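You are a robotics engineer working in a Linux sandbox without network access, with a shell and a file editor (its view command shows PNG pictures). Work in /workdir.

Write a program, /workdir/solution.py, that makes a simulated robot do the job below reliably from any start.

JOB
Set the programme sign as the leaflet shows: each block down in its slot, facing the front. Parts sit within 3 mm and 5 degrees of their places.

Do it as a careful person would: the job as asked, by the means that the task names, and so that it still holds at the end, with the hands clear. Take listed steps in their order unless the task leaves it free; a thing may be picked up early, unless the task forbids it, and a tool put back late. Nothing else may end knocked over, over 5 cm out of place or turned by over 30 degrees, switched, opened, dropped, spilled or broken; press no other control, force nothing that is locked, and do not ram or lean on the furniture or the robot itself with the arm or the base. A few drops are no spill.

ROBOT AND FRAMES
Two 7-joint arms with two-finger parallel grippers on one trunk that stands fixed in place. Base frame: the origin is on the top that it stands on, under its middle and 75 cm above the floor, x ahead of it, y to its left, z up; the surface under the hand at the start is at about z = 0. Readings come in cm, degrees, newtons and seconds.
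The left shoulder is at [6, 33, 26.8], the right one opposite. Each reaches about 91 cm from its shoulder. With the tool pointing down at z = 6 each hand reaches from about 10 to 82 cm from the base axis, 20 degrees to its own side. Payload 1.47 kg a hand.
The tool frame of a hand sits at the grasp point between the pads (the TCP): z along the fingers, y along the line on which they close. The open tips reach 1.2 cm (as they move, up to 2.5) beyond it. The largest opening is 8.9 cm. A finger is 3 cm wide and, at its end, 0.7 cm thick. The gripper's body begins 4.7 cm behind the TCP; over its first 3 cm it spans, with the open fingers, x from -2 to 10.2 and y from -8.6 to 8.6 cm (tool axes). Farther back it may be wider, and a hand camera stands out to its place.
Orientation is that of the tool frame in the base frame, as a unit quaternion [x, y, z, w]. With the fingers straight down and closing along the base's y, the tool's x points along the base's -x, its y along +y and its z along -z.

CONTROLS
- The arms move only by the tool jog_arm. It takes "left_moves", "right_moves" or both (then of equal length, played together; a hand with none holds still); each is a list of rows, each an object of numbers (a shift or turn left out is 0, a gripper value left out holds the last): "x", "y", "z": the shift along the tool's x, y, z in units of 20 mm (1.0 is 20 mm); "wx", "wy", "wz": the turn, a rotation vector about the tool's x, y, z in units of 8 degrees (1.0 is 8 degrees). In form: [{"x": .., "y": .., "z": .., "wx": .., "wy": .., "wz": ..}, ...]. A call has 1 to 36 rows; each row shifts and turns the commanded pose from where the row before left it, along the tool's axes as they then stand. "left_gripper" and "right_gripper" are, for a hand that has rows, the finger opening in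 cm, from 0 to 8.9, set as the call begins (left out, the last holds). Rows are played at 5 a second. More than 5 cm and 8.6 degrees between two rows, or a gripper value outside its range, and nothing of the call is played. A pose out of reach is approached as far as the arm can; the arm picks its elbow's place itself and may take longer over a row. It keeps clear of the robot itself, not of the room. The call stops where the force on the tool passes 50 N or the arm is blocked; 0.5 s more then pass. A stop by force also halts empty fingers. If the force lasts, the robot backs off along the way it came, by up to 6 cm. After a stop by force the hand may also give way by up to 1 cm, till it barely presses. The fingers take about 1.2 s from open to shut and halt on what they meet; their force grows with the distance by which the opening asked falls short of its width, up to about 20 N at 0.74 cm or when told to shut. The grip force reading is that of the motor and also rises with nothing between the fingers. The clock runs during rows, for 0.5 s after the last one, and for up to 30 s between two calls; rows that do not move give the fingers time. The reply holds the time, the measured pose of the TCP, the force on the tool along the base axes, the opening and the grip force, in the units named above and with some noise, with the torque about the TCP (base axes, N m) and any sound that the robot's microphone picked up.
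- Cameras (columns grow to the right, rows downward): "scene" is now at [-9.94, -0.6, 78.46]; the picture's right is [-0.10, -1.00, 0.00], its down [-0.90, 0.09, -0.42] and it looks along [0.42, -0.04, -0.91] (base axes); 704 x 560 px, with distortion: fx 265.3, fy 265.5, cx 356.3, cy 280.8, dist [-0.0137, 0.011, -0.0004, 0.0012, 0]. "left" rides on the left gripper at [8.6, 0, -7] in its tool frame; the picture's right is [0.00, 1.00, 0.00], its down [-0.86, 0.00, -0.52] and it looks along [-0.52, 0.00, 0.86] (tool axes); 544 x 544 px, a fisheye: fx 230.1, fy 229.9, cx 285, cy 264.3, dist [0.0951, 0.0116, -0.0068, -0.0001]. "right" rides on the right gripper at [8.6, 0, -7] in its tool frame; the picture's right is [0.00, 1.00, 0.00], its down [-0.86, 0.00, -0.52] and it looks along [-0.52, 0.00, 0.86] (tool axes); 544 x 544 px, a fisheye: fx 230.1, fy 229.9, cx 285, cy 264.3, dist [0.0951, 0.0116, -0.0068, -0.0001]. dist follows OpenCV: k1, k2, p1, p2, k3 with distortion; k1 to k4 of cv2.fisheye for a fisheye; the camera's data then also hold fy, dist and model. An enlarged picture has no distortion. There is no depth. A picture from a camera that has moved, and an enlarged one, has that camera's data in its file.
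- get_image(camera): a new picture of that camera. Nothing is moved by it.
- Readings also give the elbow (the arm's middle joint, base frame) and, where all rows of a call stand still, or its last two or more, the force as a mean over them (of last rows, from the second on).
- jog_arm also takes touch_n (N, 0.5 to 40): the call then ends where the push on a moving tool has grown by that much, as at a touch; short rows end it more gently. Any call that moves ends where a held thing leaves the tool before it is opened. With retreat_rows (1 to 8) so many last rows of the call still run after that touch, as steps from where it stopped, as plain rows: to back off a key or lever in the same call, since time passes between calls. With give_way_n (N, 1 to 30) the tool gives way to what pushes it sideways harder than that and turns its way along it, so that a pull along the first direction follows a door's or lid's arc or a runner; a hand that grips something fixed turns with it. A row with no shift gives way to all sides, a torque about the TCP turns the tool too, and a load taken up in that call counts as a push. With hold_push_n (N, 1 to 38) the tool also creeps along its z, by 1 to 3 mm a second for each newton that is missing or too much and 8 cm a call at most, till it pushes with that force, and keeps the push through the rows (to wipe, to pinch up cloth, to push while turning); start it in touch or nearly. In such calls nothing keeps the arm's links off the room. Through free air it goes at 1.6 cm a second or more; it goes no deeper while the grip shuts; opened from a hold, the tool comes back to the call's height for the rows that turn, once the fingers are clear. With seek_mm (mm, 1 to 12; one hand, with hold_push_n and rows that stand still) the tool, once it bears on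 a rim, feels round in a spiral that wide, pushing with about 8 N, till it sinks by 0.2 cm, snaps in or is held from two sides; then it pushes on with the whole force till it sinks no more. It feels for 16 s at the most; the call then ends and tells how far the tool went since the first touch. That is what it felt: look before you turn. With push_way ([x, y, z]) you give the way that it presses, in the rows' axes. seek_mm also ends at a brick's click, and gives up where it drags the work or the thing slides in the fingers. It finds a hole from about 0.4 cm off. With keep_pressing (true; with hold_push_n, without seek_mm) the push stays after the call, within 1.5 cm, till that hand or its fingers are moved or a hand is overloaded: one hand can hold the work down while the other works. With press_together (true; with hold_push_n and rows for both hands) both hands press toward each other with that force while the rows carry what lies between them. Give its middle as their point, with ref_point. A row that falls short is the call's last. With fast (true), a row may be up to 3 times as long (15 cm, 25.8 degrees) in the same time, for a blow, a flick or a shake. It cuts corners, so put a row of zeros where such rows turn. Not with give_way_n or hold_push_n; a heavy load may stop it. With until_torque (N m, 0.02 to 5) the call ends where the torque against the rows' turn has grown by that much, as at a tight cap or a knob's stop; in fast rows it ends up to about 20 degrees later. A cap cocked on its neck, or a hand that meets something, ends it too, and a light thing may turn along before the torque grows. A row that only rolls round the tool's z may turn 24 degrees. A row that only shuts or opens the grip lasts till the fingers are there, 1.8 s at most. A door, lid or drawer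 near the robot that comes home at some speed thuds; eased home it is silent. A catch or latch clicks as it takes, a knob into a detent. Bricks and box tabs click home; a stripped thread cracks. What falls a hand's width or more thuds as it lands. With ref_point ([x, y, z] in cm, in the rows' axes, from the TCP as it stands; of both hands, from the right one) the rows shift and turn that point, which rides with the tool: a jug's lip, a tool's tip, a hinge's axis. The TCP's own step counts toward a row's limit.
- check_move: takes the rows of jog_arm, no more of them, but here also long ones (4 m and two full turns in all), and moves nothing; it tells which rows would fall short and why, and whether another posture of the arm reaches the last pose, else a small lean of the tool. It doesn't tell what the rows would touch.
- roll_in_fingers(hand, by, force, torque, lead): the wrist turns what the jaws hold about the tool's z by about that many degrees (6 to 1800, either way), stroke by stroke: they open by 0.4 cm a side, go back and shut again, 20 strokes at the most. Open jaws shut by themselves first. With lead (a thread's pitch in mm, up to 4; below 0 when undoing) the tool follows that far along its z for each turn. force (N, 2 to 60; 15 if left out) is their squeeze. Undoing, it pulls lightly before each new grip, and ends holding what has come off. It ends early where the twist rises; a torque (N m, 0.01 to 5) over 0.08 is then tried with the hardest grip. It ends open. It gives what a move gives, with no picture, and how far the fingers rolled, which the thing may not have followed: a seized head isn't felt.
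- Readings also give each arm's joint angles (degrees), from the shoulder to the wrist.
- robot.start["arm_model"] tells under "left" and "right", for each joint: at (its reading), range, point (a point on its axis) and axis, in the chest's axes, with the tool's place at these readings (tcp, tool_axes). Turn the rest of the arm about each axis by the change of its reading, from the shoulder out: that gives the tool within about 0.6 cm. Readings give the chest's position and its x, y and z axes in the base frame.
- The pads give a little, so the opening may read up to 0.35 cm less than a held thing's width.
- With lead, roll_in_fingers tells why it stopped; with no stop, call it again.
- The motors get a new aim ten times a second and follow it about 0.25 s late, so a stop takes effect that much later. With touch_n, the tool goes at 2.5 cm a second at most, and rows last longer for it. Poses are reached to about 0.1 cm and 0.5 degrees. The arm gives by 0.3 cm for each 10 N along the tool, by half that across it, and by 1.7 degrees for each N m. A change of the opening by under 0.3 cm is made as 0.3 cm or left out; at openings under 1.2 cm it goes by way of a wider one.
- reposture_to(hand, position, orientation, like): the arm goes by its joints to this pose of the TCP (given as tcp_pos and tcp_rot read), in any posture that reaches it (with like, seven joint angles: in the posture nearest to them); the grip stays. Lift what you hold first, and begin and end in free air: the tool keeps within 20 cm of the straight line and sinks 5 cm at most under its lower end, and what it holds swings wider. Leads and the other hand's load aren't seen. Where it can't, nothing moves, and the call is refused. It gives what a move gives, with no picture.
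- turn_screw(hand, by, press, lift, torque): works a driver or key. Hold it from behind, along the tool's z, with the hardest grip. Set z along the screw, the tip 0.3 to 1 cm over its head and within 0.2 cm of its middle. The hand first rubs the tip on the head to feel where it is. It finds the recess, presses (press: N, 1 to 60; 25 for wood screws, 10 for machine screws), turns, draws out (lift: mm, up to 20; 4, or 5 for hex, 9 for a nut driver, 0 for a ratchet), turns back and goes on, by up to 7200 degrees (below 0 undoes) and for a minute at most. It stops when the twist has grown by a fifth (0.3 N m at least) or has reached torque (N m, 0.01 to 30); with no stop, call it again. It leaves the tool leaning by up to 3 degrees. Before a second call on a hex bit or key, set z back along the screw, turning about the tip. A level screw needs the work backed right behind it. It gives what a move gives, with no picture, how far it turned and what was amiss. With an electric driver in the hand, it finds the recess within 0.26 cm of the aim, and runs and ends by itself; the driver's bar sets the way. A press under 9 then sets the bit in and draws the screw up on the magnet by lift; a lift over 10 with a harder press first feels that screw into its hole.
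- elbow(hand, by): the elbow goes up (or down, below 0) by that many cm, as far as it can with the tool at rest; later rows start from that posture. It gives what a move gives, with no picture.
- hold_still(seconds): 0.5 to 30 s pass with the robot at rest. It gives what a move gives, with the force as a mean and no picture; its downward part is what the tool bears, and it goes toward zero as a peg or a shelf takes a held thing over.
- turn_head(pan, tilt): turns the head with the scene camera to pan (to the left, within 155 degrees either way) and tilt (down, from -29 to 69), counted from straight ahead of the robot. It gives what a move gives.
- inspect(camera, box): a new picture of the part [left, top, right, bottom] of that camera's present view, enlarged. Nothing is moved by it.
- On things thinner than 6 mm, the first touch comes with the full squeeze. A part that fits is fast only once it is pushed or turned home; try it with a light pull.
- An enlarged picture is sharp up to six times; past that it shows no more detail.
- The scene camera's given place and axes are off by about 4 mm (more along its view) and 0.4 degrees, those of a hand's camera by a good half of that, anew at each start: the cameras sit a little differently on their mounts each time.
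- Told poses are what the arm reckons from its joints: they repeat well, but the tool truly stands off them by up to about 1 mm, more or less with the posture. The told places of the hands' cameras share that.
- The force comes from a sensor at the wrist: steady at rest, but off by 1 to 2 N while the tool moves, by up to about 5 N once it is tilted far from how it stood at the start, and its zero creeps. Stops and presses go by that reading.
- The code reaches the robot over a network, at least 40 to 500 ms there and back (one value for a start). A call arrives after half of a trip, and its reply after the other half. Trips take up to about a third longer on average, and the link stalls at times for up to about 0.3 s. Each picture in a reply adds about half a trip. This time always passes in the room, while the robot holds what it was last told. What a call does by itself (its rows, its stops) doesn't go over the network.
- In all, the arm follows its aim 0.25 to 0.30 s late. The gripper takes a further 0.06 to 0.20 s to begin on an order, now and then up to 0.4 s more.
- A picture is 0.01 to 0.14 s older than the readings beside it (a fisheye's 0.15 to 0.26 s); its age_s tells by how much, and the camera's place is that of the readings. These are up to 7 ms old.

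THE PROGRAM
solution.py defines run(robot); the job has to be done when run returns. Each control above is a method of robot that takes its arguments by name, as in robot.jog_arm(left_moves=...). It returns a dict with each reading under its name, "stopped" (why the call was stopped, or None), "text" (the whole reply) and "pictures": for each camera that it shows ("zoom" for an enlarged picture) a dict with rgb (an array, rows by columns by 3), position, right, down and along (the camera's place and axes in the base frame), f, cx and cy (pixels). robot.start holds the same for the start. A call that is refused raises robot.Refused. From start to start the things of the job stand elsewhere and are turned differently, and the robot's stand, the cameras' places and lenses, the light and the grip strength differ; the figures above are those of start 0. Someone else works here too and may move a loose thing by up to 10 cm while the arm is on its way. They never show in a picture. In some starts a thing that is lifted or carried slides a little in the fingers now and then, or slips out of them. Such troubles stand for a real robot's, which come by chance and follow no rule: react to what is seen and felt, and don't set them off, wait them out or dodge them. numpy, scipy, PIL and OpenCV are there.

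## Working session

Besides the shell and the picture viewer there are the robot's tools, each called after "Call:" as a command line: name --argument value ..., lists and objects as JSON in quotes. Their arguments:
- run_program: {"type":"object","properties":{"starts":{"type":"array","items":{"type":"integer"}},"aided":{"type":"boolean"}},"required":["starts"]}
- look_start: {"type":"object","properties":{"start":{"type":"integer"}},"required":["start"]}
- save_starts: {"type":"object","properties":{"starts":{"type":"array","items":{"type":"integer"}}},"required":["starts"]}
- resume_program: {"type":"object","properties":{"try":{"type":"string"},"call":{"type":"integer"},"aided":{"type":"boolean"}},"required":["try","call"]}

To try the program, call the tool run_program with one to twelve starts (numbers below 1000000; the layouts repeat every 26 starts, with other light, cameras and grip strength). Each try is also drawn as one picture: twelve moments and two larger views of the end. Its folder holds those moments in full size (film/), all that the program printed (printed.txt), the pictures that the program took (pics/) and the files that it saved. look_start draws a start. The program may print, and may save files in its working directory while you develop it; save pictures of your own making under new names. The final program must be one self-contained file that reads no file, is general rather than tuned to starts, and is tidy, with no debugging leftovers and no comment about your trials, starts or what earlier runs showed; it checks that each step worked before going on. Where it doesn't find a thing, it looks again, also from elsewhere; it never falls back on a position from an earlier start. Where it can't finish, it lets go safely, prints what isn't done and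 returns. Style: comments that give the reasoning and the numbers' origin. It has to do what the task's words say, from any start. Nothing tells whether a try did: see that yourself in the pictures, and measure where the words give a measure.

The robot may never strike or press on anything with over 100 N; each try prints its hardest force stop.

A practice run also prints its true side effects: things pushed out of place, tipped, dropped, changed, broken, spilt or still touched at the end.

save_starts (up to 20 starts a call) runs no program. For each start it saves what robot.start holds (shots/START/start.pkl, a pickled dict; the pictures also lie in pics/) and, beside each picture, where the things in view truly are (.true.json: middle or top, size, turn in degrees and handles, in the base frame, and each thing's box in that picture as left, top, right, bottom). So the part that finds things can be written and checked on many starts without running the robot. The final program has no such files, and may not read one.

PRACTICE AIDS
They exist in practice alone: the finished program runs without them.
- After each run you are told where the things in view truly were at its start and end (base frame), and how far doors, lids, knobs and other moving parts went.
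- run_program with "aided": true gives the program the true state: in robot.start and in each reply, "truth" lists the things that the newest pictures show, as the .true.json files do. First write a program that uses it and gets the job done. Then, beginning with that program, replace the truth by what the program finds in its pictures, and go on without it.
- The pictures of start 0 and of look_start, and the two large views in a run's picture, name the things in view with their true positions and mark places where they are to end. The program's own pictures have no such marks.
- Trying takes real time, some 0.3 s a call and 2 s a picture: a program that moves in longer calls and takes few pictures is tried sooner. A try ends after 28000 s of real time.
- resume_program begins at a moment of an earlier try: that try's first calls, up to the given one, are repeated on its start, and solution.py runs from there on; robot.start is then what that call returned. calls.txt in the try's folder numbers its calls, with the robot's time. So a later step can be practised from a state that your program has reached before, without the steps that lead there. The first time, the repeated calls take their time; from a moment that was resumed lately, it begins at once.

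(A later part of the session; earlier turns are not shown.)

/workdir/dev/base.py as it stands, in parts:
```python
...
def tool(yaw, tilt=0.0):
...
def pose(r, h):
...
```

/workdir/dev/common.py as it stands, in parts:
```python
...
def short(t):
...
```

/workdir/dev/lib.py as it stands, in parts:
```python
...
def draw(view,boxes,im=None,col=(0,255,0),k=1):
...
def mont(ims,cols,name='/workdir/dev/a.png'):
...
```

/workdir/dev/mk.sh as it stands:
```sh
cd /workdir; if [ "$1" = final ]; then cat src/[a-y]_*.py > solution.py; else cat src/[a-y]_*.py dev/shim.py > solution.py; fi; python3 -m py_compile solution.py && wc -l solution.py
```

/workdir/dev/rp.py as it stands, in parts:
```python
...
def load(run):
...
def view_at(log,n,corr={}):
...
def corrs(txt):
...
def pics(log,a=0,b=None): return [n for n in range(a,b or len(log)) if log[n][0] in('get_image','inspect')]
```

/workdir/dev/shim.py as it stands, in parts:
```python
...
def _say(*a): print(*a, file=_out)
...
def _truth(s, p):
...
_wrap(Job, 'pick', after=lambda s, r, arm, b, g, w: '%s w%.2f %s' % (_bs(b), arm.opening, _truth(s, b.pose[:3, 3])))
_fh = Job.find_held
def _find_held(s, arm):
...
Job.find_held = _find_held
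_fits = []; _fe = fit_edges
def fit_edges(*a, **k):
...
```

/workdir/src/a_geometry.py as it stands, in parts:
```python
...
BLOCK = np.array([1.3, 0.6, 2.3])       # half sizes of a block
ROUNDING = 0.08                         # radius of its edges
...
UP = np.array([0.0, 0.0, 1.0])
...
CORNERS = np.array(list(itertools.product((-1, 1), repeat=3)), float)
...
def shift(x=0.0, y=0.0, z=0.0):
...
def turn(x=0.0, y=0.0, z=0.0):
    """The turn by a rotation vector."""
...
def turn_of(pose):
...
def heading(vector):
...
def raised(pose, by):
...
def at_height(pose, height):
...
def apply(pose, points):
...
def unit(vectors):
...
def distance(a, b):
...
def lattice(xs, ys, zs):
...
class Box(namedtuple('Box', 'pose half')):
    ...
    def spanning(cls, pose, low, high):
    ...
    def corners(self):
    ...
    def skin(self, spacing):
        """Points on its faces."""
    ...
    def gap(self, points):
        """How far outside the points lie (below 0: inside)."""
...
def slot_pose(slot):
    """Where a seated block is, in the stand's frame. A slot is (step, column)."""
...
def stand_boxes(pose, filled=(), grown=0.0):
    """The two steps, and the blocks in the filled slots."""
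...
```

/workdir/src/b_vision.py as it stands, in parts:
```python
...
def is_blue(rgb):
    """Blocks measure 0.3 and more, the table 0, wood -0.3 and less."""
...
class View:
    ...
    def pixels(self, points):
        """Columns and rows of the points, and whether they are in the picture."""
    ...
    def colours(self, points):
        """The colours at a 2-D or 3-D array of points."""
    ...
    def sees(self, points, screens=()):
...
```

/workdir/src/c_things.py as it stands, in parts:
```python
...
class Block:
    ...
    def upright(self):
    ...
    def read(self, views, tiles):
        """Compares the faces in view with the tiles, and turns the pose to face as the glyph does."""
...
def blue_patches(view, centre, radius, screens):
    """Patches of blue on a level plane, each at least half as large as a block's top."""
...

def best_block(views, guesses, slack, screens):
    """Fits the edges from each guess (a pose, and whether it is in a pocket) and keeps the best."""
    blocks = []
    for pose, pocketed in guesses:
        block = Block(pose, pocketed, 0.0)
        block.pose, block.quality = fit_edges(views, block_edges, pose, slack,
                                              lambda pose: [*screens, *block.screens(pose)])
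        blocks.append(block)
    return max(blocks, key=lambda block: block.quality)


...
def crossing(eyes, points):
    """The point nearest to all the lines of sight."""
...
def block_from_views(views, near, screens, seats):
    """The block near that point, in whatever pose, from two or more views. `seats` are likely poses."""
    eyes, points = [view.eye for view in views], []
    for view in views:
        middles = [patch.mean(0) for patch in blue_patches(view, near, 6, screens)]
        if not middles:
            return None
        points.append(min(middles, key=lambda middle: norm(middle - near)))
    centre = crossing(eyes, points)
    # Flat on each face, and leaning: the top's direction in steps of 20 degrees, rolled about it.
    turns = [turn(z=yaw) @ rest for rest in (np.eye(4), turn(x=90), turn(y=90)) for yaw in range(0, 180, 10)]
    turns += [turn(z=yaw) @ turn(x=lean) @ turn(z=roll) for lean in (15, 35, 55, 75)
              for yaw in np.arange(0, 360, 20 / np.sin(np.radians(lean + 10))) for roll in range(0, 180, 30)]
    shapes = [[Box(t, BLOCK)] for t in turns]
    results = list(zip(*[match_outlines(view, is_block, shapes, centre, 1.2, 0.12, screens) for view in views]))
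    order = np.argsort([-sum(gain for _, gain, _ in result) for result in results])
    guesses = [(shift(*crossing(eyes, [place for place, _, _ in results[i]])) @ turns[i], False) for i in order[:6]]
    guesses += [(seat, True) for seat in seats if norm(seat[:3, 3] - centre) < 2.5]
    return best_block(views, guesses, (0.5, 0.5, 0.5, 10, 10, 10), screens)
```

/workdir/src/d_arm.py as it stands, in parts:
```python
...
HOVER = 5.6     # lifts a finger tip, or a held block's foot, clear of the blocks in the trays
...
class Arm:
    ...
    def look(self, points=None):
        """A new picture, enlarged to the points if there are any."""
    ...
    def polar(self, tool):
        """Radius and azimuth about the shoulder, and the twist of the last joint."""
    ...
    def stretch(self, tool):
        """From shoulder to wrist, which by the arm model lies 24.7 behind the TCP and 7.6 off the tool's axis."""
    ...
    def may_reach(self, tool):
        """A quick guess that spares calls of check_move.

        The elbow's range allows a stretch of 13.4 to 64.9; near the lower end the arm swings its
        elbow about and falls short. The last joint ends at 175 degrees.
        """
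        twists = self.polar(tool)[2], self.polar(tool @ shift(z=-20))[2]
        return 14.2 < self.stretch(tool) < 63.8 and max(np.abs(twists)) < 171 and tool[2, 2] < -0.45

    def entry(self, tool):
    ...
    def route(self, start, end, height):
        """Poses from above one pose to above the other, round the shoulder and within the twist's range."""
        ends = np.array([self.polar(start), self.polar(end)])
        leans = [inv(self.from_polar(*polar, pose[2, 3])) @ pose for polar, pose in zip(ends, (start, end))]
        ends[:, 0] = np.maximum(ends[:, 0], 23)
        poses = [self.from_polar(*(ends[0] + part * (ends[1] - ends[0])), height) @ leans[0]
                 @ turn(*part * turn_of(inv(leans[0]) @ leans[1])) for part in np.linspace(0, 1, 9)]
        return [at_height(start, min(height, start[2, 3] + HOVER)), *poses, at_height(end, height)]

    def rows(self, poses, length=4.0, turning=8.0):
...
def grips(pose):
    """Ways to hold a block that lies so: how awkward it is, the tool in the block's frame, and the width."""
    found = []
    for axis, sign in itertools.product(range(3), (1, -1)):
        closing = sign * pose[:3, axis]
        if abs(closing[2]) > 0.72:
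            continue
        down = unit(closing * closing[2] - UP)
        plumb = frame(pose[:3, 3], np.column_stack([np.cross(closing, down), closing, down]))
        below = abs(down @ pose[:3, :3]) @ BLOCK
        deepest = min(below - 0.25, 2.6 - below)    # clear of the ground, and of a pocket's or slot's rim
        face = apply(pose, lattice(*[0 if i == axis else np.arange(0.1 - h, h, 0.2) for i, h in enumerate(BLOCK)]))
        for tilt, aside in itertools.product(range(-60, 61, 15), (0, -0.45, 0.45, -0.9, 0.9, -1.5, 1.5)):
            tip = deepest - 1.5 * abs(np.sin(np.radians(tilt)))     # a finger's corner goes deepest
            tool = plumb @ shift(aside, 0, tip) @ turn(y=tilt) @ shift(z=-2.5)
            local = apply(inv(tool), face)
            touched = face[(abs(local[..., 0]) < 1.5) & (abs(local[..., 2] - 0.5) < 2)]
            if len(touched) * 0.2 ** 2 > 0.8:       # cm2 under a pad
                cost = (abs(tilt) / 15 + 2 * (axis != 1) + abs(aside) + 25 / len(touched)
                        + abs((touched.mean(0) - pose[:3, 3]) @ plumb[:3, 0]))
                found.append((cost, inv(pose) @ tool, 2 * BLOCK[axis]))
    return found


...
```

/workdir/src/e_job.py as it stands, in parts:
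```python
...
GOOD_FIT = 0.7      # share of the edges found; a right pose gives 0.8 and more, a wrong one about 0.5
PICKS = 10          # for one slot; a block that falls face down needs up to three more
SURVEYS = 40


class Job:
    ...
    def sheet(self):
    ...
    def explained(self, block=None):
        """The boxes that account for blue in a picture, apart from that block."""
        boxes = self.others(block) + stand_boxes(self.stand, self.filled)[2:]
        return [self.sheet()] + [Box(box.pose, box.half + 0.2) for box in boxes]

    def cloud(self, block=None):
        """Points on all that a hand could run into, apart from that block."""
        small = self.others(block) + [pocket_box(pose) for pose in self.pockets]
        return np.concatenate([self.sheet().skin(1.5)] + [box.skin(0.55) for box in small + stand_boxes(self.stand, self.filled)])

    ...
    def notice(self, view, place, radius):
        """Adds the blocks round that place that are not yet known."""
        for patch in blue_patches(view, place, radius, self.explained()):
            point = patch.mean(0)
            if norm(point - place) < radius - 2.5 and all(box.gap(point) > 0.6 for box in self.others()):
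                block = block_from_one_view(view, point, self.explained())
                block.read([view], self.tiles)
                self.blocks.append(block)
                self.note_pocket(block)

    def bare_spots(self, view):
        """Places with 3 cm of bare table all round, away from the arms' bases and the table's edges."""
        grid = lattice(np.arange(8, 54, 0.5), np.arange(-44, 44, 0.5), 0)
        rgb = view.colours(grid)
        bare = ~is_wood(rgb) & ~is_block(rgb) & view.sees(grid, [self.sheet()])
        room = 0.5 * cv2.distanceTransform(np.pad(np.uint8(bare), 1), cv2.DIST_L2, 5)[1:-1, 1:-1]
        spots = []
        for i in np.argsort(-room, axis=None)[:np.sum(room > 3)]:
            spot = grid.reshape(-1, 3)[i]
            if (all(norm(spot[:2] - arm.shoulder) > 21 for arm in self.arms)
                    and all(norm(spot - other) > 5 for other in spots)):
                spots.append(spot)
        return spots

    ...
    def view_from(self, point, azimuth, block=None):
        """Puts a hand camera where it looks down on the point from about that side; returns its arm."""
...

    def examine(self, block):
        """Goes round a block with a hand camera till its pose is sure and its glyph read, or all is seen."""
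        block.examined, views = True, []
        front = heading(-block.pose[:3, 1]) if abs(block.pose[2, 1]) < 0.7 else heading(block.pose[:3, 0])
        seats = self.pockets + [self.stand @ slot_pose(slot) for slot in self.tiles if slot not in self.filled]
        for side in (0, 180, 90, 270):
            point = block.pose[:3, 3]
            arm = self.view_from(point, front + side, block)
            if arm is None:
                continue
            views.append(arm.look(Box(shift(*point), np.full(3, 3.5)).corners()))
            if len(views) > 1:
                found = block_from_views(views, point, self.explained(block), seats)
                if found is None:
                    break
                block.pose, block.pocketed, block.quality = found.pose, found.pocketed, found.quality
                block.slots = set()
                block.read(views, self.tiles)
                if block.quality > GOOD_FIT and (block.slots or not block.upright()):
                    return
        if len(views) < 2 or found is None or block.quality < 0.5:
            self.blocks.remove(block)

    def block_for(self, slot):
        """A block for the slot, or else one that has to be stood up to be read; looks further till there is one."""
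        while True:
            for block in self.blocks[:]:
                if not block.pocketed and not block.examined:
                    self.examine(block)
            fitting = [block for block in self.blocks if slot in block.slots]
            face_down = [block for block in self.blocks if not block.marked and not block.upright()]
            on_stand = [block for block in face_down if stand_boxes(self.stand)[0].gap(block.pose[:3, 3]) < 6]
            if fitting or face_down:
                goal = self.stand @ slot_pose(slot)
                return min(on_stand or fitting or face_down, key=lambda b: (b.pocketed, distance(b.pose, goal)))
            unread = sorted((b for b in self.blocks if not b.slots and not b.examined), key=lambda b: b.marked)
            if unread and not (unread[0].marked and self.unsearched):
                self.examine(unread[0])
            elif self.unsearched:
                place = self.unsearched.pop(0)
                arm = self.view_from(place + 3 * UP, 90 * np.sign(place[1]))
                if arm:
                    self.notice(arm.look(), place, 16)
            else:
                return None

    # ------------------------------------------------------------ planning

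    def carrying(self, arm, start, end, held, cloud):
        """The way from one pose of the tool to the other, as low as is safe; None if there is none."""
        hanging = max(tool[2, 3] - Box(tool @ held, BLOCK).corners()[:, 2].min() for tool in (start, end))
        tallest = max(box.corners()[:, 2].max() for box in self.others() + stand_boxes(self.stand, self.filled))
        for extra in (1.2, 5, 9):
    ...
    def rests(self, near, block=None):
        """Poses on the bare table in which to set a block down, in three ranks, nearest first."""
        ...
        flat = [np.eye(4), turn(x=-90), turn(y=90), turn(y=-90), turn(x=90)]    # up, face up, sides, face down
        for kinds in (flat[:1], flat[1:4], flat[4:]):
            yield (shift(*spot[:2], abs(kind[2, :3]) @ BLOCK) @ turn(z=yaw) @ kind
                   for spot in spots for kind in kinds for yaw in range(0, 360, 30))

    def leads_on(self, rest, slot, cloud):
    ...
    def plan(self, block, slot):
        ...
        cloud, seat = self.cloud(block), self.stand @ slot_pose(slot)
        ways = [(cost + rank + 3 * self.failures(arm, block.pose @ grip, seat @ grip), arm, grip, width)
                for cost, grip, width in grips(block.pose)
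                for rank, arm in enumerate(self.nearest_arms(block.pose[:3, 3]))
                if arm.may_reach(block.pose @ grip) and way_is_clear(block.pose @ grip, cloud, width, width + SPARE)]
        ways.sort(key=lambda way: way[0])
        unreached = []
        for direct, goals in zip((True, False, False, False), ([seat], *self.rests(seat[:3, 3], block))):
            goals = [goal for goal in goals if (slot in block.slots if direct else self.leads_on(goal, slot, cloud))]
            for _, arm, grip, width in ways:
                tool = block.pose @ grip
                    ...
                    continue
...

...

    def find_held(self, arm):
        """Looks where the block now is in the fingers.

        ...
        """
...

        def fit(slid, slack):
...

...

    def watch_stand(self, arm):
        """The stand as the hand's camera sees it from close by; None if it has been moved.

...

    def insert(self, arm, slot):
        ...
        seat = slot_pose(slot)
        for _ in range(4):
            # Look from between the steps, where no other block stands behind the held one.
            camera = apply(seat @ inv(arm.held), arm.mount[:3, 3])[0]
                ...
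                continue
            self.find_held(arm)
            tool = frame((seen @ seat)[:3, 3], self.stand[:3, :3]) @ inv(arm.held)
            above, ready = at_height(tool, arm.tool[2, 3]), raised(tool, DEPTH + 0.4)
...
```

```bash
cd /workdir && grep -v "feel ->" runs/014_start1/out.txt | grep -B6 -A2 -E "slipped|REFUSED" | cut -c1-220 | head -24; python3 - <<'E'
import re
p='src/c_things.py'; s=open(p).read()
s+='''

def block_in_hand(view, tool, held):
    """Where a block that was `held` so in the tool's frame is now.

    The camera looks between the pads, along the block's faces. So it sees three corners of their
    outline as lines across the gap, which is enough for a shift and a turn between the pads.
    """
    eye = apply(inv(tool), view.eye) * (1, 0, 1)
    bearings = np.radians(np.arange(0, 90, 0.1))
    rays = np.column_stack([-np.sin(bearings), 0 * bearings, np.cos(bearings)])
    points = apply(tool, eye + 10 * rays + lattice(0, np.linspace(-0.36, 0.36, 18), 0)[:, None])
    lanes = view.colours(points).reshape(3, 6, -1, 3).mean(1) + 8
    slope = norm(gaussian_filter1d(lanes, 2, axis=1, order=1), axis=2) / lanes.mean(2)
    # The hand's mirror image in the top has edges too, but none that crosses all three lanes.
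    line = gaussian_filter1d(np.minimum(slope.min(0) / 0.02, 1) * view.pixels(points[9])[2], 4)
    blue = np.cumsum(is_blue(lanes[1])) / 200
    outline = CORNERS[CORNERS[:, 1] > 0] * (BLOCK - ROUNDING / 2)
    slides = lattice(np.arange(-1, 1.01, 0.04), 0, np.arange(-0.8, 2.01, 0.04)).reshape(-1, 3)
    fits = []
    for by in range(-20, 21):
        turned = shift(z=1.2) @ turn(y=by) @ shift(z=-1.2) @ held   # about the middle of the pads
        way = apply(turned, outline) + slides[:, None] - eye
        at = np.searchsorted(bearings[:-1], np.arctan2(-way[..., 0], way[..., 2]))
        first, last, nearest = at.min(1), at.max(1), at[:, norm(way[0], axis=1).argmin()]
        moved = np.hypot(norm(slides * (1.5, 1, 1), axis=1), by / 10)
        same = moved < 0.3      # within the noise of this measure
        score = line[first] + line[last] + line[nearest] + blue[last] - blue[first] - 0.15 * moved + 0.3 * same
        best = score.argmax()
        fits.append((score[best], held if same[best] else shift(*slides[best]) @ turned))
    return max(fits, key=lambda fit: fit[0])[1]
'''
s=s.replace('''    eyes, points = [view.eye for view in views], []
    for view in views:
        middles = [patch.mean(0) for patch in blue_patches(view, near, 6, screens)]
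        if not middles:
            return None
        points.append(min(middles, key=lambda middle: norm(middle - near)))
    centre = crossing(eyes, points)
''','''    eyes = [view.eye for view in views]
    centre = crossing(eyes, [blue_near(view, near, screens) for view in views])
''')
s=s.replace('''def best_block(''','''def blue_near(view, point, screens):
    """The middle of the blue patch next to the point, if there is one."""
    middles = [patch.mean(0) for patch in blue_patches(view, point, 6, screens)]
    return min(middles, key=lambda middle: norm(middle - point), default=None)


def best_block(''')
open(p,'w').write(s)

p='src/e_job.py'; s=open(p).read()
a=s.index("    def find_held"); b=s.index("    def watch_stand")
s=s[:a]+s[b:]
s=s.replace("            self.find_held(arm)\n","            arm.held = block_in_hand(arm.look(Box(arm.tool @ arm.held, BLOCK + 1.5).corners()), arm.tool, arm.held)\n")
s=s.replace('''        for kinds in (flat[:1], flat[1:4], flat[4:]):
            yield (shift(*spot[:2], abs(kind[2, :3]) @ BLOCK) @ turn(z=yaw) @ kind
                   for spot in spots for kind in kinds for yaw in range(0, 360, 30))
''','''        for kinds in (flat[:1], flat[1:4], flat[4:]):
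            yield [shift(*spot[:2], abs(kind[2, :3]) @ BLOCK) @ turn(z=yaw) @ kind
                   for spot in spots for kind in kinds for yaw in range(0, 360, 30)]
''')
s=s.replace('''        unreached = []
        for direct, goals in zip((True, False, False, False), ([seat], *self.rests(seat[:3, 3], block))):
''','''        unreached = []
        for rank, goals in enumerate(itertools.chain([[seat]], self.rests(seat[:3, 3], block))):
            direct = rank == 0
''').replace('''(cost + rank + 3 * self''','''(cost + farther + 3 * self''').replace("for rank, arm in enumerate(self.nearest_arms","for farther, arm in enumerate(self.nearest_arms")
s=s.replace('''                block.read([view], self.tiles)
                self.blocks.append(block)
''','''                block.read([view], self.tiles)
                # One view gives no height: what seems to be inside the stand is in truth on top of it.
                while min(box.gap(block.pose[:3, 3]) for box in stand_boxes(self.stand)) < 0.5:
                    block.pose = shift(*0.3 * unit(view.eye - block.pose[:3, 3])) @ block.pose
                    block.pocketed = False
                self.blocks.append(block)
''')
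a=s.index("    def examine"); b=s.index("    # ------------------------------------------------------------ planning")
s=s[:a]+'''    def examine(self, block):
        """Goes round a block with a hand camera till its pose is sure and its glyph read, or all is seen."""
        block.examined, views, screens = True, [], self.explained(block)
        front = heading(-block.pose[:3, 1]) if abs(block.pose[2, 1]) < 0.7 else heading(block.pose[:3, 0])
        seats = self.pockets + [self.stand @ slot_pose(slot) for slot in self.tiles if slot not in self.filled]
        point, empty = block.pose[:3, 3], 0
        for side in (0, 180, 90, 270):
            arm = self.view_from(point, front + side, block)
            if arm is None:
                continue
            view = arm.look(Box(shift(*point), np.full(3, 4.0)).corners())
            if blue_near(view, point, screens) is None:
                empty += 1
            else:
                views.append(view)
            if len(views) > 1:
                found = block_from_views(views, point, screens, seats)
                block.pose, block.pocketed, block.quality = found.pose, found.pocketed, found.quality
                block.slots, block.marked = set(), False
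                block.read(views, self.tiles)
                if block.quality > GOOD_FIT and (block.marked or abs(block.pose[2, 1]) > 0.9):
                    return
        if empty > len(views):
            self.blocks.remove(block)

    def block_for(self, slot):
        """A block for the slot, or else one that has to be stood up to be read; looks further till there is one."""
        seat, base = self.stand @ slot_pose(slot), stand_boxes(self.stand)[0]
        while True:
            fitting = [block for block in self.blocks if slot in block.slots]
            by_stand = [block for block in self.blocks if not block.pocketed and base.gap(block.pose[:3, 3]) < 6]
            doubtful = [block for block in by_stand + fitting if not block.pocketed and not block.examined]
            face_down = [block for block in self.blocks if block.examined and block.quality > 0.5
                         and not block.marked and not block.upright()]
            unread = sorted((block for block in self.blocks if not block.slots and not block.examined),
                            key=lambda block: (block.marked, -block.quality))
            if doubtful:
                self.examine(doubtful[0])
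            elif fitting or face_down:
                # What has fallen on the stand goes first, as it is in the way.
                return min([block for block in face_down if block in by_stand] or fitting or face_down,
                           key=lambda block: (block.pocketed, distance(block.pose, seat)))
            elif unread and not (unread[0].marked and self.unsearched):
                self.examine(unread[0])
            elif self.unsearched:
                place = self.unsearched.pop(0)
                arm = self.view_from(place + 3 * UP, 90 * np.sign(place[1]))
                if arm:
                    self.notice(arm.look(), place, 16)
            else:
                return None

'''+s[b:]
s=s.replace("        for _ in range(4):\n            # Look from between","        for _ in range(3):\n            # Look from between")
open(p,'w').write(s)

p='src/d_arm.py'; s=open(p).read()
s=s.replace('''        elbow about and falls short. The last joint ends at 175 degrees.
        """
        twists = self.polar(tool)[2], self.polar(tool @ shift(z=-20))[2]
        return 14.2 < self.stretch(tool) < 63.8 and max(np.abs(twists)) < 171 and tool[2, 2] < -0.45
''','''        elbow about and falls short. The last joint ends at 175 degrees. The wrist and the other
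        arm's shoulder are each about 13 thick.
        """
        wrist = tool @ shift(z=-20)
        return (tool[2, 2] < -0.45 and 14.2 < self.stretch(tool) < 63.8
                and max(abs(self.polar(tool)[2]), abs(self.polar(wrist)[2])) < 171
                and norm(wrist[:2, 3] - self.shoulder * (1, -1)) > 13.5)
''')
s=s.replace('''        return [at_height(start, min(height, start[2, 3] + HOVER)), *poses, at_height(end, height)]
''','''        lifts = [raised(start, by) for by in (0.4, 0.9, 1.6, HOVER) if start[2, 3] + by < height]   # gently out
        return [*lifts, at_height(start, height), *poses, at_height(end, height)]
''')
s=s.replace('''        for tilt, aside in itertools.product(range(-60, 61, 15), (0, -0.45, 0.45, -0.9, 0.9, -1.5, 1.5)):
            tip = deepest - 1.5 * abs(np.sin(np.radians(tilt)))     # a finger's corner goes deepest
''','''        for tilt, aside, shallow in itertools.product(range(-60, 61, 15), (0, -0.45, 0.45, -0.9, 0.9, -1.5, 1.5),
                                                      (0, 0.8, 1.6)):
            tip = deepest - shallow - 1.5 * abs(np.sin(np.radians(tilt)))   # a finger's corner goes deepest
''')
open(p,'w').write(s)

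p='dev/shim.py'; s=open(p).read()
a=s.index("_fh = Job.find_held"); b=s.index("_fits = []")
s=s[:a]+'''_bih = block_in_hand; _J = []
def block_in_hand(view, tool, h):
    r = _bih(view, tool, h); s = _J[0]
    _say('#%d t%.0f find_held d %s %s' % (s.robot.n, s.robot.t, r[:3, 3] - h[:3, 3], turn_of(r @ inv(h))), _truth(s, (tool @ h)[:3, 3]), 'est', (tool @ r)[:3, 3])
    return r
_ji = Job.__init__
def _init(s, r): _ji(s, r); _J.append(s)
Job.__init__ = _init
'''+s[b:]
open(p,'w').write(s)
E
sh dev/mk.sh; cd dev; cat > v9.py <<'E'
from rp import *
log,txt=load('014_start7'); n=pics(log,209,216)[0]; v=view_at(log,n); im=draw(v,[]); im[is_blue(v.rgb)]=(255,0,0)
cv2.imwrite('a.png',im)
E
python3 v9.py
```

```text
#655 t1009 plan -> (0, 8) _@[12.55 -5.9   0.64] [29.8 -0.1 89.8]F q0.91 ('right', 'w2.6', '[0.   2.14 0.01] [90.  89.8  0. ]', '[12.5 -6.   0.6] [30.  0. 90.]')
!!! SURPRISE a block is not where it was
   stand [23.54  0.66  0.01] [-99.4   0.    0. ] q0.98
#664 t1015 survey -> [23.54  0.65  0.  ] [-99.5   0.    0. ] filled 5 spots 24: K ? S T 0 ? L _@[ 4.09 -0.68  0.6 ] [-0.2  0.  90. ]F q0.24 :@[ 20.65 -10.26   2.2 ] [ 101.2   89.9 -122.4]F q0.92 1@[23.68 -4.05  3.2 ] [-1
#664 t1015 examine _@[ 4.09 -0.68  0.6 ] [-0.2  0.  90. ]F q0.24
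#668 t1026 view_from -> [ 4.09 -0.68  0.6 ] az -0 ('right', '[10.19  4.32 11.69] [ -35.3    0.1 -179.9]')
   #671 REFUSED reposture_to it found no way there; nothing moved
   #672 REFUSED reposture_to it found no way there; nothing moved
   #673 REFUSED reposture_to it found no way there; nothing moved
   #674 REFUSED reposture_to it found no way there; nothing moved
   #675 REFUSED reposture_to it found no way there; nothing moved
   #678 REFUSED reposture_to it found no way there; nothing moved
   #679 REFUSED reposture_to it found no way there; nothing moved
   #680 REFUSED reposture_to it found no way there; nothing moved
   #681 REFUSED reposture_to it found no way there; nothing moved
   #682 REFUSED reposture_to it found no way there; nothing moved
   #684 REFUSED reposture_to it found no way there; nothing moved
   #685 REFUSED reposture_to it found no way there; nothing moved
   #686 REFUSED reposture_to it found no way there; nothing moved
   #687 REFUSED reposture_to it found no way there; nothing moved
   #688 REFUSED reposture_to it found no way there; nothing moved
   #689 REFUSED reposture_to it found no way there; nothing moved
#692 t1041 view_from -> [ 4.09 -0.68  0.6 ] az 180 ('left', '[ 1.38  6.49 11.63] [-175.3   -0.1  180. ]')
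   #697 chk right: row 1, 2 (row 1: the arm would meet the robot's body; short by 10.2 cm and 0.0 degrees; no clear posture reaches the last pose from here)
1413 solution.py
```

View /workdir/dev/a.png

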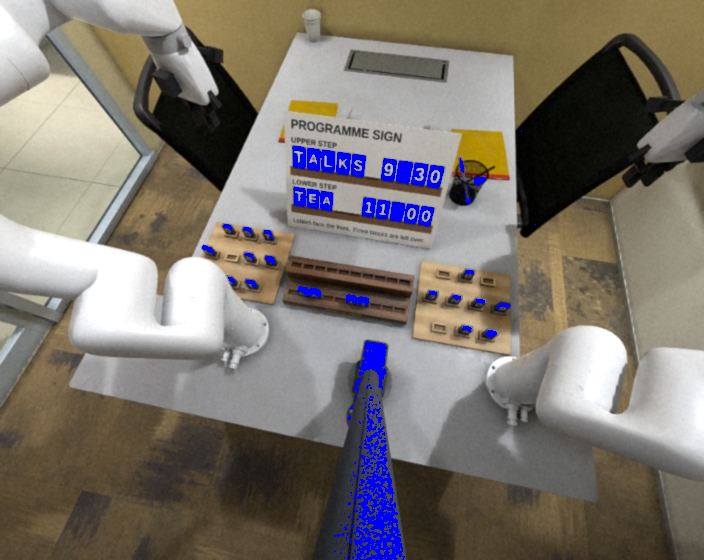

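```bash
cd /workdir/dev && cat > v9.py <<'E'
from rp import *
log,txt=load('014_start1'); C=corrs(txt); ims=[]
T=[Box.spanning(np.eye(4),(-4,-3.5,0),(5.5,3.5,12))]
for n in pics(log,4,50):
    v=view_at(log,n,C)
    if v.cam!='scene' and v.sees(np.array([[0,0,6.]])).all() and len(ims)<2: ims.append(draw(v,T))
n=pics(log,657,664)[0]; v=view_at(log,n); ims.append(draw(v,T,k=2)[576:1120,430:974])
mont(ims,3)
E
python3 v9.py; grep -B7 -A1 "slipped" ../runs/014_start1/out.txt | cut -c1-220 | head -24
```

```text
#711 t1070 view_from -> [23.68 -4.05  3.2 ] az 349 None
#715 t1078 view_from -> [23.68 -4.05  3.2 ] az 259 ('right', '[17.79 -9.15 14.31] [-65.6  -0.1 179.9]')
#716 t1078 examine -> 1@[22.86 -3.84  5.1 ] [-99.8   0.2   0.7]F q0.91 | true number one block [22.9, -3.9, 5.1] yaw -100.0 tilt 0
#720 t1085 plan -> (0, 9) 0@[ 35.15 -29.62   3.2 ] [-88.4   0.   -0. ]P q1.00 ('right', 'w1.2', '[-0.  -0.   2.2] [180.   0.   0.]', 'SLOT')
#724 t1091 feel -> err [ 0.    0.07 -0.05]
#726 t1095 pick -> 0@[ 35.25 -29.63   3.2 ] [-88.2   0.   -0. ]P q1.00 w1.20 | true number zero block [35.2, -29.7, 3.2] yaw -88.0 tilt 0
   #728 jog  stopped in row 8 (right hand): the held thing left the tool; the commanded pose is now the measured one [28.9, -18.47, 13.14] [-0.2, -0.6, 0.7] 0.0 {'heard': 'thud'}
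!!! SURPRISE the block slipped out of the fingers
   stand [23.54  0.65 -0.  ] [-99.5  -0.    0. ] q0.98
```

View /workdir/dev/a.png

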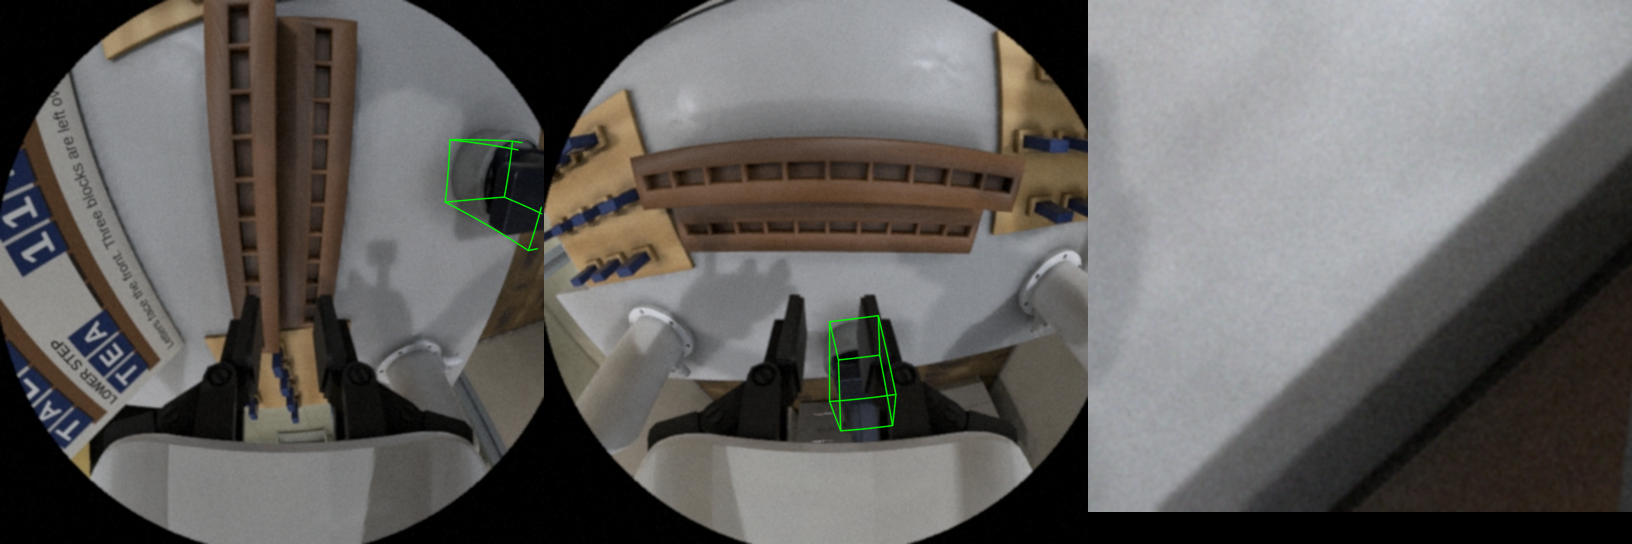

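```bash
cd /workdir && python3 - <<'E'
p='src/e_job.py'; s=open(p).read()
s=s.replace("return [self.sheet()] + [Box(box.pose, box.half + 0.2) for box in boxes]","return [self.sheet(), TRUNK] + [Box(box.pose, box.half + 0.2) for box in boxes]")
s=s.replace("SURVEYS = 40\n","SURVEYS = 40\nTRUNK = Box.spanning(np.eye(4), (-14, -4.5, 0), (4.5, 4.5, 18))     # the robot's own, which is bluish too\n")
s=s.replace("return np.concatenate([self.sheet().skin(1.5)] + [box.skin(0.55) for box in small + stand_boxes(self.stand, self.filled)])",
"small += stand_boxes(self.stand, self.filled)\n        return np.concatenate([self.sheet().skin(1.5), TRUNK.skin(1.5)] + [box.skin(0.55) for box in small])")
s=s.replace("view.sees(grid, [self.sheet()])\n        room","view.sees(grid, [self.sheet(), TRUNK])\n        room")
open(p,'w').write(s)
E
sh dev/mk.sh
cat > dev/sum.py <<'E'
import sys,re,glob
for d in sorted(glob.glob('/workdir/runs/%s_*'%sys.argv[1]),key=lambda d:int(d.split('start')[-1])):
    t=open(d+'/out.txt').read(); L=t.split('\n')
    print(d.split('/')[-1],L[-2][:24],'picks',t.count(' pick ->'),'seek',t.count('SEEK'),'setdown',t.count('set_down'),'chk',t.count(' chk '),'ref',t.count('REFUSED'),'exam',t.count('examine ->'),'views',t.count('view_from'),'extra',t.count(' extra '))
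    last=''
    for l in L:
        m=re.search(r'#(\d+)',l)
        if m and not l.startswith('!!!'): last=m[1]
        if 'SURPRISE' in l or 'Error' in l: print('   @'+last,l[:110])
        elif 'find_held' in l and 'd [0. 0. 0.]' not in l: print('   ',l[:170])
        elif 'left the tool' in l: print('   ',re.sub('; the commanded.*?one','',l.strip())[:130])
        elif 'plan ->' in l and l.endswith('None'): print('   ',l[:110])
E
```

```text
1415 solution.py
```

Call:
run_program --starts '[1,2,7,18,21,24]' --aided true

```text
start 1: the program ran to its end; ended at 775 s after 597 calls; force stops 0; side effects: none; picture: runs/015_start1/film.png
truly, at the start (base frame, cm): stepped sign stand middle [23.5, 0.6, 3.4], turned -99.0 degrees; letter t block middle [20.9, 25.1, 3.2], turned -90.0 degrees; letter a block middle [20.2, -30.2, 3.2], turned -88.0 degrees; letter l block middle [28.3, 39.6, 3.2], turned -90.0 degrees; letter k block middle [20.9, 36.7, 3.2], turned -90.0 degrees; letter s block middle [35.9, 31.0, 3.2], turned -90.0 degrees; number nine block middle [28.0, -38.7, 3.2], turned -88.0 degrees; colon block middle [20.4, -36.0, 3.2], turned -88.0 degrees; number three block middle [27.4, -21.3, 3.2], turned -88.0 degrees; number zero block middle [35.2, -29.7, 3.2], turned -88.0 degrees; letter t block middle [35.9, 25.2, 3.2], turned -90.0 degrees; letter e block middle [28.4, 33.8, 3.2], turned -90.0 degrees; letter a block middle [20.0, -24.4, 3.2], turned -88.0 degrees; number one block middle [35.0, -23.9, 3.2], turned -88.0 degrees; number one block middle [35.4, -35.5, 3.2], turned -88.0 degrees; colon block middle [28.4, 22.2, 3.2], turned -90.0 degrees
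truly, at the end (base frame, cm): stepped sign stand middle [23.6, 0.5, 3.4], turned -99.0 degrees; letter t block middle [23.1, 14.6, 3.9], turned -100.0 degrees; letter a block middle [28.5, 10.6, 7.9], turned -100.0 degrees; letter l block middle [28.0, 7.5, 7.9], turned -100.0 degrees; letter k block middle [27.4, 4.6, 7.9], turned -99.0 degrees; letter s block middle [27.0, 1.6, 7.9], turned -99.0 degrees; number nine block middle [26.0, -4.5, 7.9], turned -100.0 degrees; colon block middle [19.6, -6.5, 3.9], turned -99.0 degrees; number three block middle [25.0, -10.5, 7.9], turned -100.0 degrees; number zero block middle [18.6, -12.5, 3.9], turned -99.0 degrees; letter t block middle [29.0, 13.6, 7.9], turned -100.0 degrees; letter e block middle [22.6, 11.6, 3.9], turned -99.0 degrees; letter a block middle [22.1, 8.5, 3.9], turned -99.0 degrees; number one block middle [20.6, -0.5, 3.9], turned -100.0 degrees; number one block middle [20.1, -3.5, 3.9], turned -99.0 degrees; colon block middle [25.5, -7.5, 7.9], turned -100.0 degrees
Looking again: there is no place to set the block down
Looking again: there is no place to set the block down
The sign is set.

start 2: the program ran to its end; ended at 814 s after 467 calls; force stops 0; side effects: none; picture: runs/015_start2/film.png
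truly, at the start (base frame, cm): stepped sign stand middle [26.5, 0.9, 3.4], turned -93.0 degrees; letter t block middle [22.0, 25.4, 3.2], turned -90.0 degrees; letter a block middle [22.3, -30.2, 3.2], turned -91.0 degrees; letter l block middle [29.5, 39.9, 3.2], turned -90.0 degrees; letter k block middle [22.0, 37.0, 3.2], turned -90.0 degrees; letter s block middle [37.0, 31.2, 3.2], turned -90.0 degrees; number nine block middle [29.6, -39.1, 3.2], turned -91.0 degrees; colon block middle [22.1, -36.0, 3.2], turned -91.0 degrees; number three block middle [30.0, -21.7, 3.2], turned -91.0 degrees; number zero block middle [37.3, -30.6, 3.2], turned -91.0 degrees; letter t block middle [37.0, 25.4, 3.2], turned -90.0 degrees; letter e block middle [29.5, 34.1, 3.2], turned -90.0 degrees; letter a block middle [22.4, -24.4, 3.2], turned -91.0 degrees; number one block middle [37.4, -24.8, 3.2], turned -91.0 degrees; number one block middle [37.1, -36.3, 3.2], turned -91.0 degrees; colon block middle [29.5, 22.5, 3.2], turned -90.0 degrees
truly, at the end (base frame, cm): stepped sign stand middle [26.5, 0.9, 3.4], turned -93.0 degrees; letter t block middle [24.4, 14.7, 3.9], turned -93.0 degrees; letter a block middle [30.2, 11.5, 7.9], turned -93.0 degrees; letter l block middle [30.0, 8.4, 7.9], turned -93.0 degrees; letter k block middle [29.9, 5.3, 7.9], turned -93.0 degrees; letter s block middle [29.7, 2.3, 7.9], turned -92.0 degrees; number nine block middle [29.5, -3.8, 7.9], turned -93.0 degrees; colon block middle [23.3, -6.6, 3.9], turned -93.0 degrees; number three block middle [29.2, -9.9, 7.9], turned -93.0 degrees; number zero block middle [23.1, -12.6, 3.9], turned -93.0 degrees; letter t block middle [30.4, 14.4, 7.9], turned -93.0 degrees;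 letter e block middle [24.2, 11.7, 3.9], turned -93.0 degrees; letter a block middle [24.1, 8.7, 3.9], turned -93.0 degrees; number one block middle [23.6, -0.4, 3.9], turned -93.0 degrees; number one block middle [23.5, -3.5, 3.9], turned -92.0 degrees; colon block middle [29.3, -6.9, 7.9], turned -93.0 degrees
The sign is set.

start 7: the program ran to its end; ended at 803 s after 537 calls; force stops 0; side effects: none; picture: runs/015_start7/film.png
truly, at the start (base frame, cm): stepped sign stand middle [20.9, 9.4, 3.4], turned -90.0 degrees; letter t block middle [17.8, 34.0, 3.2], turned -89.0 degrees; letter a block middle [16.0, -20.6, 3.2], turned -90.0 degrees; letter l block middle [25.1, 48.6, 3.2], turned -89.0 degrees; letter k block middle [17.7, 45.6, 3.2], turned -89.0 degrees; letter s block middle [32.7, 39.9, 3.2], turned -89.0 degrees; number nine block middle [23.5, -29.2, 3.2], turned -90.0 degrees; colon block middle [16.0, -26.4, 3.2], turned -90.0 degrees; number three block middle [23.4, -11.8, 3.2], turned -90.0 degrees; number zero block middle [31.0, -20.5, 3.2], turned -90.0 degrees; letter t block middle [32.8, 34.1, 3.2], turned -89.0 degrees; letter e block middle [25.2, 42.8, 3.2], turned -89.0 degrees; letter a block middle [16.0, -14.8, 3.2], turned -90.0 degrees; number one block middle [31.0, -14.7, 3.2], turned -90.0 degrees; number one block middle [31.0, -26.3, 3.2], turned -90.0 degrees; colon block middle [25.3, 31.2, 3.2], turned -89.0 degrees
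truly, at the end (base frame, cm): stepped sign stand middle [20.9, 9.4, 3.4], turned -89.0 degrees; letter t block middle [18.0, 23.1, 3.9], turned -90.0 degrees; letter a block middle [24.0, 20.0, 7.9], turned -89.0 degrees; letter l block middle [24.0, 17.0, 7.9], turned -89.0 degrees; letter k block middle [24.1, 14.0, 7.9], turned -90.0 degrees; letter s block middle [24.1, 10.9, 7.9], turned -89.0 degrees; number nine block middle [24.2, 4.8, 7.9], turned -90.0 degrees; colon block middle [18.2, 1.7, 3.9], turned -89.0 degrees; number three block middle [24.3, -1.3, 7.9], turned -89.0 degrees; number zero block middle [18.2, -4.4, 3.9], turned -89.0 degrees; letter t block middle [24.0, 23.1, 7.9], turned -89.0 degrees; letter e block middle [18.0, 20.1, 3.9], turned -90.0 degrees; letter a block middle [18.1, 17.0, 3.9], turned -90.0 degrees; number one block middle [18.1, 7.8, 3.9], turned -90.0 degrees; number one block middle [18.2, 4.8, 3.9], turned -90.0 degrees; colon block middle [24.2, 1.8, 7.9], turned -89.0 degrees
solution.py:1382: UserWarning: Gimbal lock detected. Setting third angle to zero since it is not possible to uniquely determine all angles.
  _wrap(Job, 'survey', after=lambda s, r: '%s filled %d spots %d: ' % (_ps(s.stand), len(s.filled), len(s.spots)) + ' '.join(_nm(b) if b.pocketed and b.quality > .7 else _bs(b) for b in s.blocks))
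The sign is set.

start 18: the program ran to its end; ended at 280 s after 201 calls; force stops 0; side effects: none; picture: runs/015_start18/film.png
truly, at the start (base frame, cm): stepped sign stand middle [24.0, 0.9, 3.4], turned -150.0 degrees; letter t block middle [21.3, 24.7, 3.2], turned -92.0 degrees; letter a block middle [20.3, -29.7, 3.2], turned -94.0 degrees; letter l block middle [29.2, 39.0, 3.2], turned -92.0 degrees; letter k block middle [21.7, 36.3, 3.2], turned -92.0 degrees; letter s block middle [36.5, 30.1, 3.2], turned -92.0 degrees; number nine block middle [27.2, -38.9, 3.2], turned -94.0 degrees; colon block middle [19.9, -35.5, 3.2], turned -94.0 degrees; number three block middle [30.5, -19.7, 3.2], turned 115.0 degrees; number zero block middle [35.3, -30.8, 3.2], turned -94.0 degrees; letter t block middle [36.3, 24.3, 3.2], turned -92.0 degrees; letter e block middle [29.1, 33.2, 3.2], turned -92.0 degrees; letter a block middle [20.7, -23.9, 3.2], turned -94.0 degrees; number one block middle [35.7, -25.0, 3.2], turned -94.0 degrees; number one block middle [34.9, -36.5, 3.2], turned -94.0 degrees; colon block middle [28.7, 21.6, 3.2], turned -92.0 degrees
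truly, at the end (base frame, cm): stepped sign stand middle [24.0, 0.9, 3.4], turned -150.0 degrees; letter t block middle [21.3, 24.7, 3.2], turned -92.0 degrees; letter a block middle [20.3, -29.7, 3.2], turned -94.0 degrees; letter l block middle [29.3, 39.0, 3.2], turned -92.0 degrees; letter k block middle [21.7, 36.3, 3.2], turned -92.0 degrees; letter s block middle [36.5, 30.1, 3.2], turned -92.0 degrees; number nine block middle [27.2, -38.9, 3.2], turned -94.0 degrees; colon block middle [19.9, -35.5, 3.2], turned -94.0 degrees; number three block middle [30.5, -19.7, 3.2], turned 115.0 degrees; number zero block middle [35.3, -30.8, 3.2], turned -94.0 degrees; letter t block middle [34.6, 10.1, 3.9], turned -150.0 degrees; letter e block middle [25.4, 2.4, 4.1], turned 45.0 degrees; letter a block middle [20.7, -23.9, 3.2], turned -94.0 degrees; number one block middle [35.7, -25.0, 3.2], turned -94.0 degrees; number one block middle [34.9, -36.5, 3.2], turned -94.0 degrees; colon block middle [28.7, 21.6, 3.2], turned -92.0 degrees
Looking again: the block slipped out of the fingers
solution.py:1374: UserWarning: Gimbal lock detected. Setting third angle to zero since it is not possible to uniquely determine all angles.
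  if after: _say('#%d t%.0f' % (s.robot.n, s.robot.t), name, '->', after(s, r, *a, **k))
Looking again: a block is not where it was
Looking again: a block is not where it was
Not done: lower step, slot 2; lower step, slot 3; lower step, slot 6; lower step, slot 7; lower step, slot 8; lower step, slot 9; lower step, slot 10; upper step, slot 1; upper step, slot 2; upper step, slot 3; upper step, slot 4; upper step, slot 5; upper step, slot 7; upper step, slot 8; upper step, slot 9; upper step, slot 10

start 21: the program ran to its end; ended at 771 s after 513 calls; force stops 0; side effects: none; picture: runs/015_start21/film.png
truly, at the start (base frame, cm): stepped sign stand middle [25.8, -13.8, 3.4], turned -148.0 degrees; letter t block middle [21.1, 15.0, 3.2], turned -89.0 degrees; letter a block middle [22.0, -41.2, 3.2], turned -90.0 degrees; letter l block middle [28.4, 29.6, 3.2], turned -89.0 degrees; letter k block middle [20.9, 26.6, 3.2], turned -89.0 degrees; letter s block middle [36.0, 21.1, 3.2], turned -89.0 degrees; number nine block middle [29.5, -49.9, 3.2], turned -90.0 degrees; colon block middle [22.0, -47.0, 3.2], turned -90.0 degrees; number three block middle [29.5, -32.5, 3.2], turned -90.0 degrees; number zero block middle [37.0, -41.2, 3.2], turned -90.0 degrees; letter t block middle [36.1, 15.3, 3.2], turned -89.0 degrees; letter e block middle [28.5, 23.8, 3.2], turned -89.0 degrees; letter a block middle [22.0, -35.4, 3.2], turned -90.0 degrees; number one block middle [37.0, -35.4, 3.2], turned -90.0 degrees; number one block middle [37.0, -47.0, 3.2], turned -90.0 degrees; colon block middle [28.7, 12.2, 3.2], turned -89.0 degrees
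truly, at the end (base frame, cm): stepped sign stand middle [25.8, -13.8, 3.4], turned -148.0 degrees; letter t block middle [39.1, -9.2, 7.9], turned -148.0 degrees; letter a block middle [36.5, -10.8, 7.9], turned -148.0 degrees; letter l block middle [33.9, -12.5, 7.9], turned -148.0 degrees; letter k block middle [31.4, -14.1, 7.9], turned -148.0 degrees; letter s block middle [28.8, -15.6, 7.9], turned -148.0 degrees; number nine block middle [23.7, -18.9, 7.9], turned -148.0 degrees; colon block middle [21.1, -20.5, 7.9], turned -148.0 degrees; number three block middle [18.5, -22.2, 7.9], turned -148.0 degrees; number zero block middle [12.7, -18.8, 3.9], turned -147.0 degrees; letter t block middle [35.9, -4.1, 3.9], turned -148.0 degrees; letter e block middle [33.3, -5.7, 3.9], turned -148.0 degrees; letter a block middle [30.7, -7.3, 3.9], turned -148.0 degrees; number one block middle [23.0, -12.2, 3.9], turned -147.0 degrees; number one block middle [20.4, -13.8, 3.9], turned -148.0 degrees; colon block middle [17.8, -15.5, 3.9], turned -148.0 degrees
Looking again: the block slipped out of the fingers
The sign is set.

start 24: the program ran to its end; ended at 899 s after 594 calls; force stops 0; side effects: none; picture: runs/015_start24/film.png
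truly, at the start (base frame, cm): stepped sign stand middle [24.4, -5.3, 3.4], turned -92.0 degrees; letter t block middle [16.6, 19.7, 3.2], turned -91.0 degrees; letter a block middle [17.3, -36.0, 3.2], turned -87.0 degrees; letter l block middle [24.3, 34.1, 3.2], turned -91.0 degrees; letter k block middle [16.7, 31.3, 3.2], turned -91.0 degrees; letter s block middle [31.7, 25.3, 3.2], turned -91.0 degrees; number nine block middle [25.3, -44.3, 3.2], turned -87.0 degrees; colon block middle [17.6, -41.8, 3.2], turned -87.0 degrees; number three block middle [26.3, -27.1, 3.2], turned 89.0 degrees; number zero block middle [32.3, -35.3, 3.2], turned -87.0 degrees; letter t block middle [31.6, 19.5, 3.2], turned -91.0 degrees; letter e block middle [24.2, 28.3, 3.2], turned -91.0 degrees; letter a block middle [17.1, -30.2, 3.2], turned -87.0 degrees; number one block middle [32.1, -29.5, 3.2], turned -87.0 degrees; number one block middle [32.6, -41.1, 3.2], turned -87.0 degrees; colon block middle [24.0, 16.7, 3.2], turned -91.0 degrees
truly, at the end (base frame, cm): stepped sign stand middle [24.3, -5.3, 3.4], turned -91.0 degrees; letter t block middle [21.8, 8.4, 3.9], turned -91.0 degrees; letter a block middle [27.8, 5.3, 7.9], turned -91.0 degrees; letter l block middle [27.7, 2.3, 7.9], turned -91.0 degrees; letter k block middle [27.6, -0.8, 7.9], turned -91.0 degrees; letter s block middle [27.5, -3.9, 7.9], turned -92.0 degrees; number nine block middle [27.4, -10.0, 7.9], turned -91.0 degrees; colon block middle [27.3, -13.0, 7.9], turned -91.0 degrees; number three block middle [27.3, -16.1, 7.9], turned -91.0 degrees; number zero block middle [21.3, -15.9, 3.9], turned -91.0 degrees; letter t block middle [27.8, 8.3, 7.9], turned -91.0 degrees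; letter e block middle [21.8, 5.4, 3.9], turned -91.0 degrees; letter a block middle [21.7, 2.4, 3.9], turned -91.0 degrees; number one block middle [21.5, -6.8, 3.9], turned -91.0 degrees; number one block middle [21.5, -9.9, 3.9], turned -91.0 degrees; colon block middle [21.4, -12.9, 3.9], turned -91.0 degrees
Looking again: the fingers did not get down to the block
solution.py:1382: UserWarning: Gimbal lock detected. Setting third angle to zero since it is not possible to uniquely determine all angles.
  _wrap(Job, 'survey', after=lambda s, r: '%s filled %d spots %d: ' % (_ps(s.stand), len(s.filled), len(s.spots)) + ' '.join(_nm(b) if b.pocketed and b.quality > .7 else _bs(b) for b in s.blocks))
The sign is set.
```

```bash
cd /workdir; python3 dev/sum.py 015
```

```text
015_start1 calls 597 real 413 truth picks 18 seek 8 setdown 0 chk 96 ref 0 exam 1 views 2 extra 1
   @217 !!! SURPRISE there is no place to set the block down
   @217 !!! SURPRISE there is no place to set the block down
   @407 !!! SURPRISE there is no place to set the block down
   @437 !!! SURPRISE there is no place to set the block down
015_start2 calls 467 real 410 truth picks 17 seek 8 setdown 0 chk 0 ref 0 exam 0 views 0 extra 0
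015_start7 calls 537 real 426 truth picks 18 seek 7 setdown 1 chk 4 ref 0 exam 3 views 9 extra 0
015_start18 calls 201 real 157 truth picks 2 seek 1 setdown 0 chk 0 ref 0 exam 5 views 16 extra 0
    #105 jog  stopped in row 20 (left hand): the held thing left the tool [27.92, 2.98, 12.45] [-0.2, 0.2, -0.3] 0.0 {}
   @105 !!! SURPRISE the block slipped out of the fingers
   @147 !!! SURPRISE a block is not where it was
   @192 !!! SURPRISE a block is not where it was
015_start21 calls 513 real 410 truth picks 18 seek 11 setdown 0 chk 0 ref 0 exam 2 views 6 extra 0
    #300 jog  stopped in row 19 (left hand): the held thing left the tool [34.91, 1.03, 15.82] [0.2, -0.2, 0.4] 0.0 {'heard': 'thud'}
   @300 !!! SURPRISE the block slipped out of the fingers
015_start24 calls 594 real 457 truth picks 18 seek 11 setdown 1 chk 15 ref 0 exam 3 views 10 extra 1
   @119 !!! SURPRISE the fingers did not get down to the block
```

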